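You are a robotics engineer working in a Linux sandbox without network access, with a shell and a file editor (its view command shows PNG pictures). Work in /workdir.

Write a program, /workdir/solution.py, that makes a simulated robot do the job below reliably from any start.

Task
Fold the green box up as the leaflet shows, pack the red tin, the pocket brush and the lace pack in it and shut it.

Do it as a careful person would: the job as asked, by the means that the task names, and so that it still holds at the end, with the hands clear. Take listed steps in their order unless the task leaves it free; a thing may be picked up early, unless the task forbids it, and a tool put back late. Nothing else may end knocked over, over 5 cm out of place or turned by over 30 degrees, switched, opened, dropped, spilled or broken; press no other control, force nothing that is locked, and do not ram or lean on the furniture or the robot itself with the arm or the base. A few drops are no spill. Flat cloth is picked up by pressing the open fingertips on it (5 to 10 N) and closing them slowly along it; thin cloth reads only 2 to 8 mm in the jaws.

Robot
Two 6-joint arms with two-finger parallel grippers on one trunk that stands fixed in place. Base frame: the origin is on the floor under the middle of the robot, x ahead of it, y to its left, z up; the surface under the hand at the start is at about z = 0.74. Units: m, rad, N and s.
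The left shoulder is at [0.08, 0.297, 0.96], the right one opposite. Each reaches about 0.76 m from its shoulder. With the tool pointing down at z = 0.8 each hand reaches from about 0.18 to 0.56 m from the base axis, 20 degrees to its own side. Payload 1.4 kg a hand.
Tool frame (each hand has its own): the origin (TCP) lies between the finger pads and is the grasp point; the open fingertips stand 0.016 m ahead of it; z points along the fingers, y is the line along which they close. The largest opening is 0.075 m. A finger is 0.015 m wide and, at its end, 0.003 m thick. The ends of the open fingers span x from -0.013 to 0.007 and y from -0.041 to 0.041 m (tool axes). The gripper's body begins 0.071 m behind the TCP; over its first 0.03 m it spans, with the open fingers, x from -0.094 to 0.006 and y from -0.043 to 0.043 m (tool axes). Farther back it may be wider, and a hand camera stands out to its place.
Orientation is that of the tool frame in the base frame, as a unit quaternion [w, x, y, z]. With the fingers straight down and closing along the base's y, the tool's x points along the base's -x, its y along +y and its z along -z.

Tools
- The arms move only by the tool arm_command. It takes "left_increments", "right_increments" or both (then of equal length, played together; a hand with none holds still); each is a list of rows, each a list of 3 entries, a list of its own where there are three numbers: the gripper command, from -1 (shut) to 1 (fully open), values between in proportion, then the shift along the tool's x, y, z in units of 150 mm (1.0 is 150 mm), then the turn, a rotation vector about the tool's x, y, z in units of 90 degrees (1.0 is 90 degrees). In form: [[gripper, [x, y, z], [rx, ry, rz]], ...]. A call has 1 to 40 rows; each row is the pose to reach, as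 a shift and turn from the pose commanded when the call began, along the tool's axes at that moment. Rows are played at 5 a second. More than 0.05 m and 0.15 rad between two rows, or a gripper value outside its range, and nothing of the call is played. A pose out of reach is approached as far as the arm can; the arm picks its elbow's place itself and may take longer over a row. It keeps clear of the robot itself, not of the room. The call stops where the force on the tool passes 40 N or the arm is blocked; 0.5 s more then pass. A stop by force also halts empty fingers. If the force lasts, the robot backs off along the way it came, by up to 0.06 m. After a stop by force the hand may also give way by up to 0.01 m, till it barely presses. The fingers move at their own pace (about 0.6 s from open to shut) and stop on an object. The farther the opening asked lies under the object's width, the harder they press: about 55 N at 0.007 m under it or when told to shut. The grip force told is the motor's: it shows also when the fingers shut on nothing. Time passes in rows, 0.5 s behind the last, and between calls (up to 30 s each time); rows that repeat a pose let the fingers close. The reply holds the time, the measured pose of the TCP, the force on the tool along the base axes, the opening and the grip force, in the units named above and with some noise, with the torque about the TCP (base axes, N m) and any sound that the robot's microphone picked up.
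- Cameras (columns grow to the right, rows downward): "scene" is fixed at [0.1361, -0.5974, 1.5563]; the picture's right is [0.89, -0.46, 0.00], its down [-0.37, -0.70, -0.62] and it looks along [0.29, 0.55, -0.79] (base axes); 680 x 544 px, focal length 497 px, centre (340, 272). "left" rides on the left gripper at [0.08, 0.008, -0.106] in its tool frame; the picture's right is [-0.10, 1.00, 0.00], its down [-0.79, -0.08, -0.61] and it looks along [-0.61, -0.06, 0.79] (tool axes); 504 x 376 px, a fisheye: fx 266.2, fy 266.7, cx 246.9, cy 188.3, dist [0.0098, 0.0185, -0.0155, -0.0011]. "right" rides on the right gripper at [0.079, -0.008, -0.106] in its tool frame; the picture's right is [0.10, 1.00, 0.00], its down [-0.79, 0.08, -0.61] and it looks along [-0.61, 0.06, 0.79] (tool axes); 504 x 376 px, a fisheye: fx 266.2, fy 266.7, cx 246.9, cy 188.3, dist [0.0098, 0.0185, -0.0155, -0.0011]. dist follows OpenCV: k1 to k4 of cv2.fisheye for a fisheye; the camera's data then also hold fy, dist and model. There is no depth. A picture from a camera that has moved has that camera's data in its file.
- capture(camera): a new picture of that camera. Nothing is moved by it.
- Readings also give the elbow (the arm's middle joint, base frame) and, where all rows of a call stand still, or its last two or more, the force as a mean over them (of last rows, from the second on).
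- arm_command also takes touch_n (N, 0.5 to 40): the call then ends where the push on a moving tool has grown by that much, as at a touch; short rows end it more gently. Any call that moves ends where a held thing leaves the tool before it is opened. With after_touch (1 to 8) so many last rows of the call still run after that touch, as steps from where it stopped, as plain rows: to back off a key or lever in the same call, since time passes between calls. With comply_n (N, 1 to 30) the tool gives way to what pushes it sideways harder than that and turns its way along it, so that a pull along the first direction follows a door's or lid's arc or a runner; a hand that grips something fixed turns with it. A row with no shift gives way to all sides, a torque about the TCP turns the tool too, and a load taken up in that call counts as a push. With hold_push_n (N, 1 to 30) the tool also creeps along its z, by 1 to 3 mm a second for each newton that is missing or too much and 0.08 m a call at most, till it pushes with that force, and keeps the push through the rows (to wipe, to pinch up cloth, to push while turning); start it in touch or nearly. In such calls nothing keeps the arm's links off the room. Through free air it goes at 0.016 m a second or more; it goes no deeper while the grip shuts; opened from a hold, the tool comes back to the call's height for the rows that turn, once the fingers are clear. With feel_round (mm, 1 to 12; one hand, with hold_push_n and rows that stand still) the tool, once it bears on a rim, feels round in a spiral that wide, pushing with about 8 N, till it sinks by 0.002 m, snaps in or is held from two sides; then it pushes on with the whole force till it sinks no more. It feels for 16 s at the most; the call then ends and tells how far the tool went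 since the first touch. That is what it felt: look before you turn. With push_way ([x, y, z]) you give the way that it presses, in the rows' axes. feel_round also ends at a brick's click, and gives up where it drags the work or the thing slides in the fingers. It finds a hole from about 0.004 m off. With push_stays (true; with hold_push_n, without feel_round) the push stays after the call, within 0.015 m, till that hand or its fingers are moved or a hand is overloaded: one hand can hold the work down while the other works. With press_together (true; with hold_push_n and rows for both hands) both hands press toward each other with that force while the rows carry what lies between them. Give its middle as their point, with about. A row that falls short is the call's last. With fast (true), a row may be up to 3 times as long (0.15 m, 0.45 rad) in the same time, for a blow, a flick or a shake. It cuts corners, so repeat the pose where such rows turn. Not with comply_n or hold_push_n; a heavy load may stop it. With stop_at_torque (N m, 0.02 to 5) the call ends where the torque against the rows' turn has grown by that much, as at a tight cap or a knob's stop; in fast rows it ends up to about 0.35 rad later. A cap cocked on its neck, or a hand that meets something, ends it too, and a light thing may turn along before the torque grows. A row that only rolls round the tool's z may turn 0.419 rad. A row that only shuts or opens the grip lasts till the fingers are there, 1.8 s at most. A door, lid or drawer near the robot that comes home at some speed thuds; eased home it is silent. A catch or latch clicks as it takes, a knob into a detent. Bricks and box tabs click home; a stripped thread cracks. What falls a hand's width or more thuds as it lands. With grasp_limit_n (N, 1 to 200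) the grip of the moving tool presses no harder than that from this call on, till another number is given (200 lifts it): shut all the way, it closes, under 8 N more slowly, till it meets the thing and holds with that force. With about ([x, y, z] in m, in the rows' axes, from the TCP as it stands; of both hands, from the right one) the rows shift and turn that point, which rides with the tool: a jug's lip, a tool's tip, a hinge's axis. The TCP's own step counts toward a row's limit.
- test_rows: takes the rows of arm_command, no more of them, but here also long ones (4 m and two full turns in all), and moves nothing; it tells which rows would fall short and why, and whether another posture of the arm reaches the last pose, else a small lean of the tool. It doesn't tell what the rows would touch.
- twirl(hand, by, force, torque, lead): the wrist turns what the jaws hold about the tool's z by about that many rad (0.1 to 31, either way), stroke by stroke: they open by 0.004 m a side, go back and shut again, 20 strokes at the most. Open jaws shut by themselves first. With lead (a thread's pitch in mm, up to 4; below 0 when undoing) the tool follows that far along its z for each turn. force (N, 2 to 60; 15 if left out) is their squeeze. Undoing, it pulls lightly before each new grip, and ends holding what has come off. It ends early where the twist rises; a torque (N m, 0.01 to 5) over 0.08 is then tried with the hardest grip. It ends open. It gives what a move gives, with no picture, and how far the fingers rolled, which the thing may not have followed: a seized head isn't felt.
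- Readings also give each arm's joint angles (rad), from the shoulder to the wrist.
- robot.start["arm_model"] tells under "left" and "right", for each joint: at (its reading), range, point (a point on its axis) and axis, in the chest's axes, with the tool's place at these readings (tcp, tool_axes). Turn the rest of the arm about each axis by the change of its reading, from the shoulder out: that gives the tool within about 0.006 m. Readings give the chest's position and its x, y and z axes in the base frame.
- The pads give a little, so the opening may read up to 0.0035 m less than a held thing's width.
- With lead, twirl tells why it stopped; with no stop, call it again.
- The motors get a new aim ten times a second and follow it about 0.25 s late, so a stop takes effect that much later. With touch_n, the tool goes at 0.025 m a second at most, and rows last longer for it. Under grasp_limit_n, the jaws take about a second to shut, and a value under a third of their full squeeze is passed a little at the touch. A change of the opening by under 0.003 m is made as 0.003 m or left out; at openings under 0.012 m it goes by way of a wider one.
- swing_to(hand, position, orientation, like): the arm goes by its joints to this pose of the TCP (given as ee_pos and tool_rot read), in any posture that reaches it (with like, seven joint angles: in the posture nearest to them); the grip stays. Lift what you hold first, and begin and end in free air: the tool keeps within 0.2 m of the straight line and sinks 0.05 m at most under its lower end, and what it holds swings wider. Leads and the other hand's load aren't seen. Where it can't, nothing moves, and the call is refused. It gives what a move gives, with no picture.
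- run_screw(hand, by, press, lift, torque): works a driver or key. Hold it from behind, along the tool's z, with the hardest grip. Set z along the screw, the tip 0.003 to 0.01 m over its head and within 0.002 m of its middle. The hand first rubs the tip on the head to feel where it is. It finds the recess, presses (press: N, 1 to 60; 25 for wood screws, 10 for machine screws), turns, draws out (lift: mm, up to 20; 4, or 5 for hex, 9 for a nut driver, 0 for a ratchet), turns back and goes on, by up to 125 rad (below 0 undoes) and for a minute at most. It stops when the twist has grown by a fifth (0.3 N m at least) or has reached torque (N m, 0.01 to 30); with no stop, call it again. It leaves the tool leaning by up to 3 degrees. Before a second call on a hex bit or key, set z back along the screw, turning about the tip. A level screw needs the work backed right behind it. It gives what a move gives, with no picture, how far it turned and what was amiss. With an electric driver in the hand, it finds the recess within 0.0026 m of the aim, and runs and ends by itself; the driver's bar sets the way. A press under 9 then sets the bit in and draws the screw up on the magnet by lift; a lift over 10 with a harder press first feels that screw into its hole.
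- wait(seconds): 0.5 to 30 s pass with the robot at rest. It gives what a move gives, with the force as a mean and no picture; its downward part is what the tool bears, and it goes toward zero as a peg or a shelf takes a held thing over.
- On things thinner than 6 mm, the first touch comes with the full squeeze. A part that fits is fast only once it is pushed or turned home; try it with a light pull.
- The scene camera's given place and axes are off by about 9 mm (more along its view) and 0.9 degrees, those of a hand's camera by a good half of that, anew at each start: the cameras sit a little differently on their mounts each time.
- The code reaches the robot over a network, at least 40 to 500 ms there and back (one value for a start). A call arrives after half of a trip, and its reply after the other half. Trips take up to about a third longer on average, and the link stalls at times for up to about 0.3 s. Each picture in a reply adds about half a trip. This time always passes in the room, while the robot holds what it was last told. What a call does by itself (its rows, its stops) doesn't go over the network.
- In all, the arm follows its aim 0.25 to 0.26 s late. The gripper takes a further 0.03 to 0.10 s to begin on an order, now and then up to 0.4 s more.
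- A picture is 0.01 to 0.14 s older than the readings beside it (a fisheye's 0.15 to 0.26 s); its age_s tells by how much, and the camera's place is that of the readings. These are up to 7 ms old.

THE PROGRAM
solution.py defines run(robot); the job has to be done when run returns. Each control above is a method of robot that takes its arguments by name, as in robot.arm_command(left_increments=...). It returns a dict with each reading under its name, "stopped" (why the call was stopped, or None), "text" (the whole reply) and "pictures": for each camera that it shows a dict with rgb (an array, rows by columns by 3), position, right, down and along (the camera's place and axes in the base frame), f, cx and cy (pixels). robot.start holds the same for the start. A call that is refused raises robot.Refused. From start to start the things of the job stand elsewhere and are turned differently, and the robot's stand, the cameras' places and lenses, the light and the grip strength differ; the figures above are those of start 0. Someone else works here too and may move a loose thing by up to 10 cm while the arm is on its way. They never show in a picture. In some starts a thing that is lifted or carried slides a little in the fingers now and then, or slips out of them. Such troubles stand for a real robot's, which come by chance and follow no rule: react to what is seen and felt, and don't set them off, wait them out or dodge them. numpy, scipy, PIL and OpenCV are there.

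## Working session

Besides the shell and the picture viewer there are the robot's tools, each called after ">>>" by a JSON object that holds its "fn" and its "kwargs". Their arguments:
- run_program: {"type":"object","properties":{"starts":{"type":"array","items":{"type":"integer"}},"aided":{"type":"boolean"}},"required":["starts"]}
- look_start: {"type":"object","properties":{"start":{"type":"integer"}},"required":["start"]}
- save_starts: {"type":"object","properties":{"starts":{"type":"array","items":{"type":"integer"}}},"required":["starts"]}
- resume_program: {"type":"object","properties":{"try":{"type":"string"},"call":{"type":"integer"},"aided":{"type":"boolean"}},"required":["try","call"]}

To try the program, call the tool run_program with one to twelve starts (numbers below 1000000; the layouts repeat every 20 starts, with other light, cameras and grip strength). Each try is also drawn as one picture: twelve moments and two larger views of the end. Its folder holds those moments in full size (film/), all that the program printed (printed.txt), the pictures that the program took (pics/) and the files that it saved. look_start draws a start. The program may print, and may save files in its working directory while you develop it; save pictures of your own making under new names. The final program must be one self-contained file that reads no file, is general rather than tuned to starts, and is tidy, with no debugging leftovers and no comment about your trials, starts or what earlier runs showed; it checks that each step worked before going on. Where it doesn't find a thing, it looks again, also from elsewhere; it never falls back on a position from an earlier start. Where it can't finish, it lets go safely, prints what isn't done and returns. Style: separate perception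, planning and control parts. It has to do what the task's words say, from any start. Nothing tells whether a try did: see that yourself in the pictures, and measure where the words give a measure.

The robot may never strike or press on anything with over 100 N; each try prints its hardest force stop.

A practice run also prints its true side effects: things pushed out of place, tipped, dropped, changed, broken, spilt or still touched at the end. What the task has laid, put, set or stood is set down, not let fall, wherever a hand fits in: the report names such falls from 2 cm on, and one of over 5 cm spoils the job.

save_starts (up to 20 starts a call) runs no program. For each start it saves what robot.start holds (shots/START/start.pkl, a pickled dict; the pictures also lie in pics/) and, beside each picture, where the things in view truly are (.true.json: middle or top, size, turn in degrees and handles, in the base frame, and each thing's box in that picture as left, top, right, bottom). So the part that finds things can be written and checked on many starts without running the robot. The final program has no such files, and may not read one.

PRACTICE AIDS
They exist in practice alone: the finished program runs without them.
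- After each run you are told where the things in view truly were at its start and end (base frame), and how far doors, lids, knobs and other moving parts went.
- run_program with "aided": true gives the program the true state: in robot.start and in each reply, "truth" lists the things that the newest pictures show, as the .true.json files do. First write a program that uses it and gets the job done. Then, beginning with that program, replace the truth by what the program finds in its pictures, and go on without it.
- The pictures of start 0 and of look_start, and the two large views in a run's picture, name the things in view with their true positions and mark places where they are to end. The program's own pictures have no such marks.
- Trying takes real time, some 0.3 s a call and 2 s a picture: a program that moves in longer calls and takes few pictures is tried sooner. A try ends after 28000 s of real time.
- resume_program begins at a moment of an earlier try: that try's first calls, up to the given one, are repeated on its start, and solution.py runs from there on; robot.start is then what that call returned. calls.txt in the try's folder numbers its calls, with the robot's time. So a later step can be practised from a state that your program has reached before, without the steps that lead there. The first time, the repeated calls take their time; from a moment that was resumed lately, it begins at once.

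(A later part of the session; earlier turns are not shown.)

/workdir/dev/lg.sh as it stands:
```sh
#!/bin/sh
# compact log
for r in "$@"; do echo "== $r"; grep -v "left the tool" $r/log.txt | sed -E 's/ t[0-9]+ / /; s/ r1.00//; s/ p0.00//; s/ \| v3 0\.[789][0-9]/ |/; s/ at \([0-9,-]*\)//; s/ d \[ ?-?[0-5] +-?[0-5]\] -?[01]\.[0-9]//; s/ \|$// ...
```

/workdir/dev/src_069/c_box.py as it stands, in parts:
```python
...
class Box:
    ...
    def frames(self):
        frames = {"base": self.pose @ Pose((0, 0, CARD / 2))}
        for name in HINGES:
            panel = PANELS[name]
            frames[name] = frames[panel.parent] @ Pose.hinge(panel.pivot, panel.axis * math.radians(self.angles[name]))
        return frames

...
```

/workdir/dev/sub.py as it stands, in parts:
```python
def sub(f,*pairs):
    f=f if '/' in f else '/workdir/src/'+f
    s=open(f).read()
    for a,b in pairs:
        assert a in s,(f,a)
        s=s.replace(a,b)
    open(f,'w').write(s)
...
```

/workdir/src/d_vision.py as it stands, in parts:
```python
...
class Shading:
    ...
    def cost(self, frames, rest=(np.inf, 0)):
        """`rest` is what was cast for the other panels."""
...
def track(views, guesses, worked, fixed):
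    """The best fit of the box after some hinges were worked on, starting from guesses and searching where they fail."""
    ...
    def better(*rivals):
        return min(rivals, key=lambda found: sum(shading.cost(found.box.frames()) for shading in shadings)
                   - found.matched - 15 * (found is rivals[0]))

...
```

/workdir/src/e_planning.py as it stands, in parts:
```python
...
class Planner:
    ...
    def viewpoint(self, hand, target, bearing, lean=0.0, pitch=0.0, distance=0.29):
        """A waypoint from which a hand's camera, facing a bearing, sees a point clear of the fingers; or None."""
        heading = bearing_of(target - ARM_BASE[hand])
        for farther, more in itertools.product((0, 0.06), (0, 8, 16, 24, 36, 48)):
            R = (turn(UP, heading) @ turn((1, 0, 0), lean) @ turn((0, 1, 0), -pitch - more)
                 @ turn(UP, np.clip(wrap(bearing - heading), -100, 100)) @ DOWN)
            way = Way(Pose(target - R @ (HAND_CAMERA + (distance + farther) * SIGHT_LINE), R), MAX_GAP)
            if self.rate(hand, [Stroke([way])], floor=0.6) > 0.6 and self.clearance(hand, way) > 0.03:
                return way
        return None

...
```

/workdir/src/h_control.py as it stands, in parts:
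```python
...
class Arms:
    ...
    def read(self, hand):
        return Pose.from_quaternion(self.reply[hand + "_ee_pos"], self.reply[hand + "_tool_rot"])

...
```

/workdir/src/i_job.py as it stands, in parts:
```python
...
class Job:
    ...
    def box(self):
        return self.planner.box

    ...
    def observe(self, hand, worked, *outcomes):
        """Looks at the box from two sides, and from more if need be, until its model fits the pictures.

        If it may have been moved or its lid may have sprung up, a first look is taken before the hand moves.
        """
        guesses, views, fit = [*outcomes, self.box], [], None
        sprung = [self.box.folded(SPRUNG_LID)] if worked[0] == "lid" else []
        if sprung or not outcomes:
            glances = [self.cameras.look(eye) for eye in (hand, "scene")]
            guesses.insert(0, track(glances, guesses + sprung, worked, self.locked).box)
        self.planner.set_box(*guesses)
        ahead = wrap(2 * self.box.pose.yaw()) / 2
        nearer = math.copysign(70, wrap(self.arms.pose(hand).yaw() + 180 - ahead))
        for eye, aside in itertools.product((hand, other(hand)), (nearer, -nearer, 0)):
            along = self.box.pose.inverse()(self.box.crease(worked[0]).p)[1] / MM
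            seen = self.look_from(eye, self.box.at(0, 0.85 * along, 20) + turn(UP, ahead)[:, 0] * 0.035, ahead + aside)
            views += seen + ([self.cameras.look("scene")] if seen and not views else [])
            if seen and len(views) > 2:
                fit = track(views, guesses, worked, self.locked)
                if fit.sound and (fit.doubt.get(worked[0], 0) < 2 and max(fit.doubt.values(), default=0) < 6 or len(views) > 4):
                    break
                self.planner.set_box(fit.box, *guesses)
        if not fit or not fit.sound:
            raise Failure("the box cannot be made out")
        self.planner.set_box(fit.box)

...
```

View /tmp/o.png

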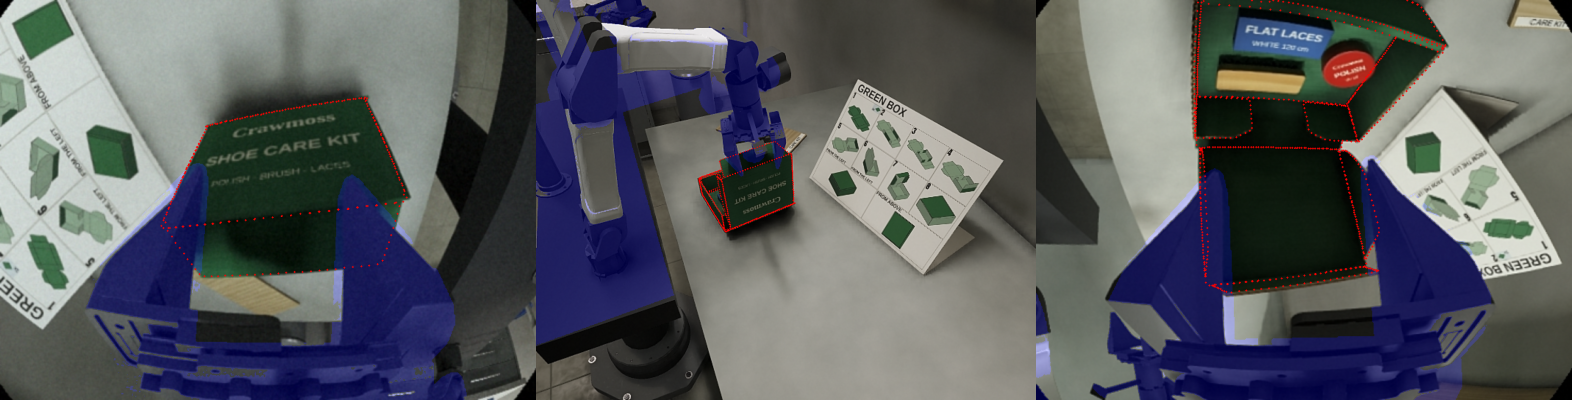

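```bash
cd /workdir; python3 - <<'E'
exec(open('dev/sub.py').read())
sub('d_vision.py',('''        return min(rivals, key=lambda found: sum(shading.cost(found.box.frames()) for shading in shadings)
''','''        serious = [found for found in rivals if found.matched >= 0.6 * max(rival.matched for rival in rivals)]
        return min(serious, key=lambda found: sum(shading.cost(found.box.frames()) for shading in shadings)
'''))
sub('e_planning.py',("itertools.product((0, 0.06), (0, 8,","itertools.product((0, 0.06, 0.12), (0, 8,"))
sub('i_job.py',("fit = track(views, guesses, worked, self.locked)","fit = track(views, guesses + sprung, worked, self.locked)"))
E
sh dev/mk.sh x4
```

```text
(no output)
```

>>> {"fn": "resume_program", "kwargs": {"try": "069_start25", "call": 833, "aided": true}}

```text
start 25: the program ran to its end; ended at 1996 s after 127 calls; force stops 0; side effects: none; picture: runs/073_start25/film.png
truly, at the start (base frame, m): green box middle [0.453, -0.288, 0.741], turned -167.0 degrees; red tin middle [0.592, 0.113, 0.757], turned 38.0 degrees; green box inside top [0.454, -0.29, 0.743], turned -167.0 degrees; pocket brush middle [0.54, 0.18, 0.758], turned 38.0 degrees; lace pack middle [0.49, 0.243, 0.756], turned 38.0 degrees; green box right front ear middle [0.312, -0.21, 0.741], turned to -0.0 degrees (shut 90.0, open 0.0); green box wall top middle [0.422, -0.149, 0.741], turned to -0.0 degrees (shut 90.0, open 0.0); green box inner wall middle [0.415, -0.118, 0.741], turned to 0.0 degrees (shut 90.0, open 0.0); green box front wall middle [0.429, -0.18, 0.741], turned to -0.0 degrees (shut 90.0, open 0.0); green box right side middle [0.336, -0.315, 0.741], turned to -0.0 degrees (shut 90.0, open 0.0); green box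 right back ear middle [0.36, -0.42, 0.741], turned to 0.0 degrees (shut 90.0, open 0.0); green box left front ear middle [0.547, -0.157, 0.741], turned to -0.0 degrees (shut 90.0, open 0.0); green box back wall middle [0.478, -0.396, 0.741], turned to -0.0 degrees (shut 90.0, open 0.0); green box left side middle [0.571, -0.262, 0.741], turned to -0.0 degrees (shut 90.0, open 0.0); goods board middle [0.546, 0.172, 0.744], turned 38.0 degrees
truly, at the end (base frame, m): green box middle [0.397, -0.114, 0.741], turned -173.0 degrees; green box inside top [0.397, -0.115, 0.743], turned -173.0 degrees; green box right back ear middle [0.345, -0.199, 0.771], turned to 89.5 degrees (shut 90.0, open 0.0)
truly, parts that move: green box right front ear turns from 90 (shut) to 0 (open) degrees: -0 at the start, -0 to 89.6 on the way, 89.6 at the end; green box wall top turns from 90 (shut) to 0 (open) degrees: -0 at the start, -0 to 93.9 on the way, 93.9 at the end; green box inner wall turns from 90 (shut) to 0 (open) degrees: 0 at the start, 0 to 85.4 on the way, 85.4 at the end; green box front wall turns from 90 (shut) to 0 (open) degrees: -0 at the start, -0 to 90.4 on the way, 89.5 at the end; green box right side turns from 90 (shut) to 0 (open) degrees: -0 at the start, -0 to 91.1 on the way, 90 at the end; green box right back ear turns from 90 (shut) to 0 (open) degrees: 0 at the start, 0 to 90 on the way, 89.5 at the end; green box left front ear turns from 90 (shut) to 0 (open) degrees: -0 at the start, -0 to -0 on the way, -0 at the end; green box back wall turns from 90 (shut) to 0 (open) degrees: -0 at the start, -0 to 90.4 on the way, 87.8 at the end
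END fr90 ri94 in85 ba88 li92 fl88 s+90 fe+90 be+90 w+94 s-90 fe-90 be-90 w-92
```

```bash
cd /workdir; sh dev/lg.sh runs/073*
```

```text
== runs/073_start25
849 o84 drag r#0:  | v3 0.64;  stopped right off its path [-0.5 -2.2 -1.3];905 o87 shut r p0.26#41 pin ~4: ba49 li43 fl74 w-94 | v3 0.68;957 o90 shut r p0.26#41 pin ~3: ba91 li85 be+90 w+90 be-90 w-90 TRUE li92 fl88 | d [0 7] 0.0;958 DONE shut fr90 ri94 in85 ba88 li92 fl88 s+90 fe+90 be+90 w+94 s-90 fe-90 be-90 w-92;
```

```bash
cd /workdir; rm -rf dev/src_073; cp -r src dev/src_073; python3 - <<'E'
import cv2
im=cv2.imread('/workdir/runs/065_start31/pics/404_scene.png'); import numpy as np
M=cv2.getPerspectiveTransform(np.float32([[455,88],[670,210],[547,381],[378,237]]),np.float32([[0,0],[1025,0],[1025,788],[0,788]]))
cv2.imwrite('/tmp/o.png',cv2.warpPerspective(im,M,(1025,788),flags=cv2.INTER_CUBIC))
E
```

```text
(no output)
```

View /tmp/o.png

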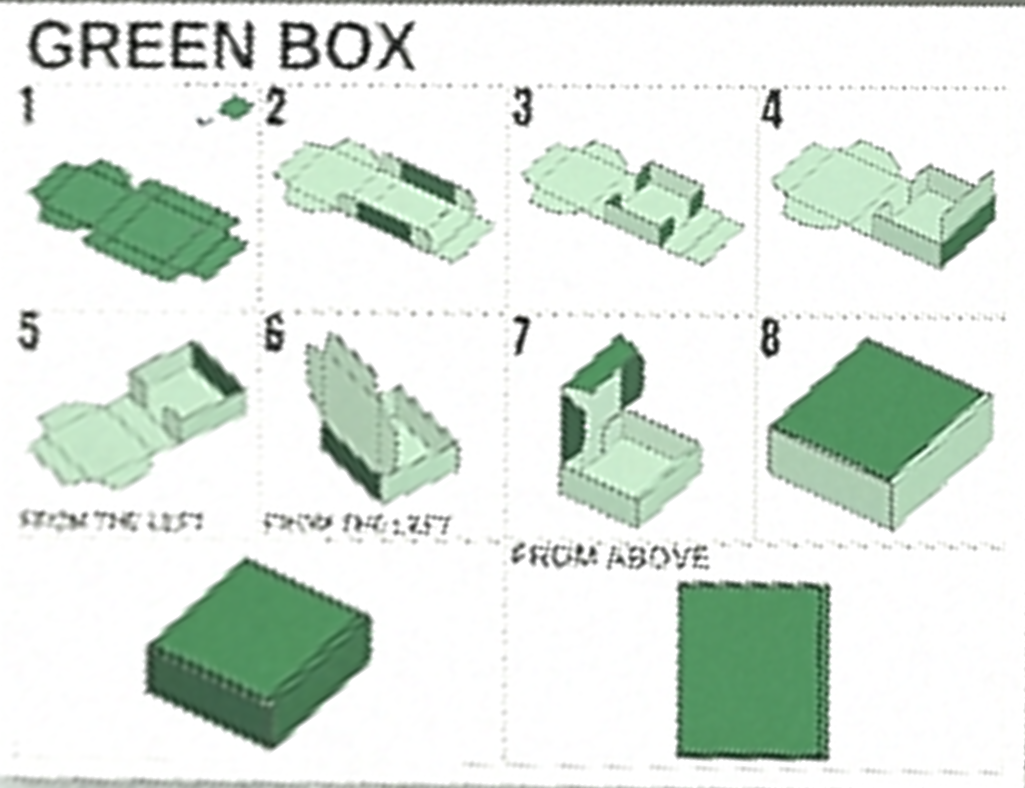

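```bash
cd /workdir && wc -l src/*.py && diff -r src dev/src_073 && cat dev/mk.sh && ls dev
```

```text
   125 src/a_geometry.py
   123 src/b_arm.py
   144 src/c_box.py
   459 src/d_vision.py
   300 src/e_planning.py
   332 src/f_folds.py
   200 src/g_actions.py
   189 src/h_control.py
   432 src/i_job.py
  2304 total
#!/bin/sh
cd /workdir; cat src/*.py dev/harness.py dev/$1.py > solution.py; python3 -m py_compile solution.py
a10.py
a11.py
a3.py
a4.py
a5.py
a6.py
a7.py
a8.py
a9.py
all.py
ap.py
ap2.py
b1.py
b2.py
b3.py
b4.py
b5.py
b6.py
b7.py
b8.py
b9.py
bias.py
c1.py
c2.py
cam.py
dry.py
e1.py
e2.py
e3.py
g1.py
g2.py
g3.py
harness.py
lay.py
lg.sh
lib.py
m2.py
maps.py
mk.sh
model.py
mont.py
sh.py
sh2.py
sh3.py
shade.py
src_069
src_073
sub.py
t1.py
t2.py
t3.py
t4.py
tr.py
tr2.py
trall.sh
x1.py
x2.py
x3.py
x4.py
```

```bash
cd /workdir && cat src/a_geometry.py src/b_arm.py src/c_box.py
```

```text
import contextlib
import copy
import functools
import itertools
import math
import re

import cv2
import numpy as np
from scipy.optimize import least_squares

MM = 0.001
UP = np.array([0.0, 0.0, 1.0])
HANDS = ("left", "right")


class Failure(Exception):
    """A step could not be completed."""


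# =============================================================================
# Geometry
# =============================================================================

def unit(v):
    v = np.asarray(v, float)
    return v / np.linalg.norm(v)


def cross(a, b):
    return np.array([a[1] * b[2] - a[2] * b[1], a[2] * b[0] - a[0] * b[2], a[0] * b[1] - a[1] * b[0]])


def rotation(vector):
    return cv2.Rodrigues(np.asarray(vector, float))[0]


def rotation_vector(matrix):
    skew = 0.5 * np.array([matrix[2, 1] - matrix[1, 2], matrix[0, 2] - matrix[2, 0], matrix[1, 0] - matrix[0, 1]])
    sine, cosine = np.linalg.norm(skew), 0.5 * (np.trace(matrix) - 1)
    if sine < 1e-4:
        return skew if cosine > 0 else cv2.Rodrigues(np.ascontiguousarray(matrix))[0].ravel()
    return skew * (math.atan2(sine, cosine) / sine)


def turn(axis, degrees):
    return rotation(unit(axis) * math.radians(degrees))


def bearing_of(vector):
    return math.degrees(math.atan2(vector[1], vector[0]))


def wrap(degrees):
    return (degrees + 180.0) % 360.0 - 180.0


class Pose:
    """A rigid transform."""

    def __init__(self, p=(0, 0, 0), R=None):
        self.p = np.array(p, float)
        self.R = np.eye(3) if R is None else np.array(R, float)

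    @staticmethod
    def planar(x, y, z, yaw):
        return Pose((x, y, z), turn(UP, yaw))

    @staticmethod
    def from_quaternion(p, q):
        q = unit(q)
        size = np.linalg.norm(q[1:])
        return Pose(p, rotation(q[1:] * (2 * math.atan2(size, q[0]) / max(size, 1e-12))))

    @staticmethod
    def hinge(point, vector):
        R = rotation(vector)
        return Pose(point - R @ point, R)

    def quaternion(self):
        v = rotation_vector(self.R)
        angle = np.linalg.norm(v)
        return [math.cos(angle / 2)] + (v * (math.sin(angle / 2) / max(angle, 1e-12))).tolist()

    def yaw(self):
        return bearing_of(self.R[:, 0])

    def __matmul__(self, other):
        return Pose(self.p + self.R @ other.p, self.R @ other.R)

    def __call__(self, points):
        return np.asarray(points, float) @ self.R.T + self.p

    def inverse(self):
        return Pose(-self.R.T @ self.p, self.R.T)

    def shifted(self, shift):
        return Pose(self.p + shift, self.R)

    def nudged(self, twist):
        return Pose(self.p + twist[:3], rotation(twist[3:]) @ self.R)

    def minus(self, other):
        return np.r_[self.p - other.p, rotation_vector(self.R @ other.R.T)]

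    def apart(self, other, lever=0.15):
        """About how far the points within `lever` of the origin move between two poses."""
        return np.linalg.norm(self.minus(other) * [1, 1, 1, lever, lever, lever])

    def towards(self, other, share):
        return self.nudged(other.minus(self) * share)


def axes_zx(z, x):
    z = unit(z)
    x = unit(np.asarray(x, float) - z * (z @ x))
    return np.column_stack([x, cross(z, x), z])


def axes_zy(z, y):
    z = unit(z)
    y = unit(np.asarray(y, float) - z * (z @ y))
    return np.column_stack([cross(y, z), y, z])


# =============================================================================
# Arm model
# =============================================================================

ARM_BASE = {"left": np.array([0.06, 0.3, 0.96]), "right": np.array([0.06, -0.3, 0.96])}
UPPER_ARM, FOREARM, WRIST_LINK = 0.264, 0.2522, 0.074
WRIST_IN_TOOL = np.array([-0.044, 0.0, -0.1663])
JOINT_STIFFNESS = np.array([70.0, 80.0, 75.0, 10.0, 9.5, 10.0])
MAX_GAP = 0.075
TIP_AHEAD = 0.016


class Posture:
    """The elbow-up posture in which an arm holds its tool at a pose."""

    def __init__(self, hand, pose):
        base, x, z = ARM_BASE[hand], pose.R[:, 0], pose.R[:, 2]
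        wrist = pose(WRIST_IN_TOOL)
        heading = math.atan2(wrist[1] - base[1], wrist[0] - base[0])
        out = np.array([math.cos(heading), math.sin(heading), 0.0])
        side = np.array([-out[1], out[0], 0.0])
        swing = math.asin(max(-1.0, min(1.0, z @ side)))
        pitch = math.atan2(z @ out, z[2]) % (2 * math.pi)
        link = math.sin(pitch) * out + math.cos(pitch) * UP
        back = math.cos(pitch) * out - math.sin(pitch) * UP
        roll = math.atan2(cross(back, x) @ z, back @ x)
        shoulder, knuckle = base + 0.02 * out, wrist - WRIST_LINK * link
        r, height = (knuckle - shoulder) @ out, knuckle[2] - shoulder[2]
        span = math.hypot(r, height)
        bend = math.acos(max(-1.0, min(1.0, (span ** 2 - UPPER_ARM ** 2 - FOREARM ** 2) / (2 * UPPER_ARM * FOREARM))))
        lift = math.atan2(r, height) - math.atan2(FOREARM * math.sin(bend), UPPER_ARM + FOREARM * math.cos(bend))
        elbow = shoulder + UPPER_ARM * (math.sin(lift) * out + math.cos(lift) * UP)
        nod = pitch - lift - bend - 0.24
        self.joints = np.array([heading, lift, bend + 0.24, nod, swing, roll])
        self.points = [base, shoulder, elbow, knuckle, wrist, wrist]
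        self.axes = [UP, side, side, side, back, z]
        self.margin = min((UPPER_ARM + FOREARM - 0.004 - span) * 10, 2.814 - bend, 1.536 - abs(nod),
                          1.536 - abs(swing), 2.059 - abs(roll), 2.059 - lift, lift + 1.536)
        self.masses = [(1.5, (shoulder + elbow) / 2), (1.0, (elbow + knuckle) / 2), (0.45, knuckle), (0.4, wrist),
                       (0.7, wrist + 0.07 * z)]

    def torques(self, wrench, origin):
        return np.array([axis @ (wrench[3:] + cross(origin - point, wrench[:3]))
                         for point, axis in zip(self.points, self.axes)])

    def stiffness(self, point):
        """The force that it takes to hold a point of the tool off its place, per metre."""
        jacobian = np.array([cross(axis, point - origin) for origin, axis in zip(self.points, self.axes)])
        return np.linalg.inv(jacobian.T @ (jacobian / JOINT_STIFFNESS[:, None]) + np.eye(3) / 2000)

    def turned(self, pose, changes):
        for point, axis, change in list(zip(self.points, self.axes, changes))[::-1]:
            pose = Pose.hinge(point, axis * change) @ pose
        return pose

    def gravity_torques(self):
        return np.array([sum(9.81 * m * cross(UP, c - point) @ axis for m, c in self.masses[first:])
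                         for first, point, axis in zip((0, 0, 1, 3, 4, 4), self.points, self.axes)])


def forward(hand, joints):
    """The tool pose at given joint angles."""
    heading, lift, elbow, nod, swing, roll = joints
    out = np.array([math.cos(heading), math.sin(heading), 0.0])

    def pitched(angle):
        return math.sin(angle) * out + math.cos(angle) * UP

    link, back = pitched(lift + elbow + nod), pitched(lift + elbow + nod + math.pi / 2)
    wrist = (ARM_BASE[hand] + 0.02 * out + UPPER_ARM * pitched(lift) + FOREARM * pitched(lift + elbow - 0.24)
             + WRIST_LINK * link)
    z = math.cos(swing) * link + math.sin(swing) * cross(UP, out)
    R = axes_zx(z, math.cos(roll) * back + math.sin(roll) * cross(z, back))
    return Pose(wrist - R @ WRIST_IN_TOOL, R)


# Balls (x, y, z, radius in mm, tool frame) that cover one finger, from its pad outward, and the rest of the hand.
FINGER_BALLS = np.array([[4, 1.5, 13, 3], [-1, 1.5, 13, 3], [-6, 1.5, 13, 3], [3, 3, 3, 4], [-15, 3, 3, 4],
                         [1, 5.5, -12, 6], [-14, 5.5, -12, 6], [-28, 5.5, -12, 6], [-2, 10, -28, 10], [-22, 10, -28, 10],
                         [-42, 10, -30, 10], [-6, 15, -46, 14], [-34, 15, -48, 14], [-62, 15, -54, 12],
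                         [-6, 15, -64, 14], [-42, 15, -64, 14], [-80, 15, -65, 13]]) * MM
HAND_BALLS = np.array([[x, y, -86, 16] for x in (-9, -32, -56, -79) for y in (-30, 0, 30)]
                      + [[-44, 0, -112, 34], [-44, 0, -140, 34], [-44, 0, -166, 38],
                         [25, 0, -115, 10], [52, 0, -115, 10], [83, 0, -112, 20]]) * MM
FINGER_COUNT, WRIST_BALLS = 2 * len(FINGER_BALLS), slice(-11, -9)


def arm_balls(hand, pose, gap):
    """Centres and radii of balls that cover an arm; the fingers' come first."""
    finger = FINGER_BALLS + [0, gap / 2, 0, 0]
    tool = np.vstack([finger, finger * [1, -1, 1, 1], HAND_BALLS])
    posture = Posture(hand, pose)
    _, shoulder, elbow, knuckle, wrist, _ = posture.points
    links = [wrist + 0.05 * posture.axes[4], wrist - 0.05 * posture.axes[4], *np.linspace(knuckle, elbow, 5),
             *np.linspace(elbow, shoulder, 5)[1:]]
    return np.vstack([pose(tool[:, :3]), links]), np.r_[tool[:, 3], 0.034, 0.034, np.full(9, 0.05)]


class Calibration:
    """Maps what an arm's motors report to where its tool and camera truly are."""

    MEAN = np.r_[np.zeros(6), np.radians([0.03, 0.04, 0.75, 0.2]), np.zeros(6)]
    SPREAD = np.r_[np.radians([1.2, 1.2, 1.2, 2.2, 2.0, 2.0]), np.radians([0.03, 0.05, 0.3, 0.3]),
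                   [0.006] * 3, [0.008] * 3]

    def __init__(self, hand, values=None):
        self.hand = hand
        self.values = self.MEAN.copy() if values is None else values

    def true(self, read, posture=None):
        posture = posture or Posture(self.hand, read)
        return posture.turned(read, self.values[:6] + np.r_[0, self.values[6:10], 0] * posture.gravity_torques())

    def read(self, true, rounds=3):
        read = true
        for _ in range(rounds):
            read = read.nudged(true.minus(self.true(read)))
        return read

    def mount(self, nominal):
        return nominal.nudged(self.values[10:])


# =============================================================================
# Box model: panels on hinges, in mm on the flat blank. The roll-over front wall
# lies towards -y, the lid towards +y; side +1 is at +x and side -1 at -x.
# =============================================================================

TABLE_Z = 0.74
CARD = 3 * MM
BOARD, BOARD_LABEL = np.array([120, 280, 8]) * MM, 25 * MM
LEAFLET, LEAFLET_LEAN = np.array([410, 315]) * MM, 30.0
GOODS = {"red tin": np.array([54, 54, 18]) * MM, "pocket brush": np.array([85, 28, 21]) * MM,
         "lace pack": np.array([80, 36, 17]) * MM}


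def mirrored(outline, x=1, y=1):
    return [(a * x, b * y) for a, b in outline][::x * y]


def symmetric(half):
    return half + mirrored(half, x=-1)


class Panel:
    def __init__(self, name, parent, pivot, axis, outline):
        self.name, self.parent = name, parent
        self.pivot, self.axis = np.array([*pivot, 0.0]) * MM, np.array([*axis, 0.0])
        self.outline = np.array(outline, float) * MM
        edges = np.roll(self.outline, -1, 0) - self.outline
        self.normals = np.column_stack([edges[:, 1], -edges[:, 0]]) / np.linalg.norm(edges, axis=1)[:, None]
        self.offsets = np.sum(self.normals * self.outline, 1)
        self.length = self.reach().max() / MM

    def reach(self):
        """How far each corner lies out from the hinge."""
        return (self.outline - self.pivot[:2]) @ cross(UP, self.axis)[:2]

    def beyond(self, xy):
        """How far points lie outside the outline (negative inside)."""
        return (self.normals @ xy.T - self.offsets[:, None]).max(0)


def make_panels():
    side = [(91.5, -78.2), (149.4, -78.2), (149.4, 78.2), (91.5, 78.2)]
    ear = [(95, 78.2), (147.5, 78.2), (147.5, 117.5), (137.3, 137.7), (95, 137.7)]
    wing = [(87.1, 144.9), (99.7, 148.9), (112.5, 159.6), (125.3, 177.6), (136.6, 199.9), (136.6, 266), (87.1, 285.3)]
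    panels = [Panel("base", None, (0, 0), (1, 0), symmetric([(91.5, -81.5), (91.5, 81.5)])),
              Panel("front", "base", (0, -81.5), (-1, 0), symmetric([(91, -139.5), (91, -81.5)])),
              Panel("rim", "front", (0, -139.5), (-1, 0), symmetric([(88.3, -146.3), (88.3, -139.5)])),
              Panel("inner", "rim", (0, -146.3), (-1, 0), symmetric([(85.8, -202.4), (88.3, -146.3)])),
              Panel("back", "base", (0, 81.5), (1, 0), symmetric([(91, 81.5), (91, 139.5)])),
              Panel("lid", "back", (0, 139.5), (1, 0), symmetric([(87.1, 139.5), (87.1, 292.7)])),
              Panel("flap", "lid", (0, 292.7), (1, 0), symmetric([(82, 292.7), (70.3, 342.4)]))]
    for s in (1, -1):
        panels += [Panel(("side", s), "base", (91.5 * s, 0), (0, -s), mirrored(side, s)),
                   Panel(("front ear", s), ("side", s), (0, -78.2), (-1, 0), mirrored(ear, s, -1)),
                   Panel(("back ear", s), ("side", s), (0, 78.2), (1, 0), mirrored(ear, s)),
                   Panel(("wing", s), "lid", (87.1 * s, 0), (0, -s), mirrored(wing, s))]
    return {panel.name: panel for panel in panels}


PANELS = make_panels()
HINGES = [name for name in PANELS if name != "base"]


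def title(name):
    return name if isinstance(name, str) else name[0]


def hinges_above(name):
    return [] if name == "base" else [name] + hinges_above(PANELS[name].parent)


def family(name):
    """A panel and all that hang on it."""
    return [other for other in HINGES if name in hinges_above(other)]


def edge_samples(panel, step=0.006):
    """Points along a panel's outline and the outward direction at each."""
    points, outward = [], []
    for a, b, normal in zip(panel.outline, np.roll(panel.outline, -1, 0), panel.normals):
        count = max(1, round(np.linalg.norm(b - a) / step))
        points += [[*(a + (b - a) * (k + 0.5) / count), 0.0] for k in range(count)]
        outward += [[*normal, 0.0]] * count
    points = np.array(points)
    on_tab = (points[:, 1] < -202 * MM) & (abs(abs(points[:, 0]) - 50.5 * MM) < 15.5 * MM)
    points[on_tab, 1] -= 2.6 * MM
    return points, np.array(outward)


def cut_edges(panel):
    """Which points of a panel's outline lie on no crease."""
    creases = [each for each in PANELS.values() if each.parent and panel.name in (each.name, each.parent)]
    return np.all([abs((EDGES[panel.name][0] - each.pivot) @ cross(UP, each.axis)) > 0.5 * MM for each in creases], 0)


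EDGES = {name: edge_samples(panel) for name, panel in PANELS.items()}
CUT = {name: cut_edges(panel) for name, panel in PANELS.items()}


class Box:
    """Where the box stands (origin on the table under its middle) and its fold angles in degrees."""

    def __init__(self, pose, angles=None):
        self.pose = pose
        self.angles = {name: 0.0 for name in HINGES} | (angles or {})

    def folded(self, angles):
        return Box(self.pose, self.angles | angles)

    def frames(self):
        frames = {"base": self.pose @ Pose((0, 0, CARD / 2))}
        for name in HINGES:
            panel = PANELS[name]
            frames[name] = frames[panel.parent] @ Pose.hinge(panel.pivot, panel.axis * math.radians(self.angles[name]))
        return frames

    def at(self, x, y, z):
        return self.pose(np.array([x, y, z]) * MM)

    def on(self, name, x, y, z=0.0):
        return self.frames()[name](np.array([x, y, z]) * MM)

    def crease(self, name, along=0.0):
        """A hinge's frame, `along` mm from its middle: x runs out over the unfolded panel, z off its parent."""
        panel = PANELS[name]
        out, corners = cross(UP, panel.axis), panel.outline[np.argsort(panel.reach())[:2]]
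        origin = panel.pivot + panel.axis * (np.r_[corners.mean(0), 0] @ panel.axis - along * MM)
        return self.frames()[panel.parent] @ Pose(origin, axes_zx(UP, out))

    def way(self, x, y, z):
        return self.pose.R @ unit([x, y, z])


def cast(frames, origin, rays):
    """Distance along each ray to the nearest of some panels, and how far the face that it meets looks up."""
    nearest, upness = np.full(len(rays), np.inf), np.zeros(len(rays))
    for name, frame in frames.items():
        o, d = (origin - frame.p) @ frame.R, rays @ frame.R
        t = -o[2] / np.where(abs(d[:, 2]) < 1e-9, 1e-9, d[:, 2])
        hit = (t > 0) & (t < nearest) & (PANELS[name].beyond(o[:2] + d[:, :2] * t[:, None]) < 0.3 * MM)
        nearest[hit], upness[hit] = t[hit], frame.R[2, 2] * np.sign(o[2])
    return nearest, upness
```

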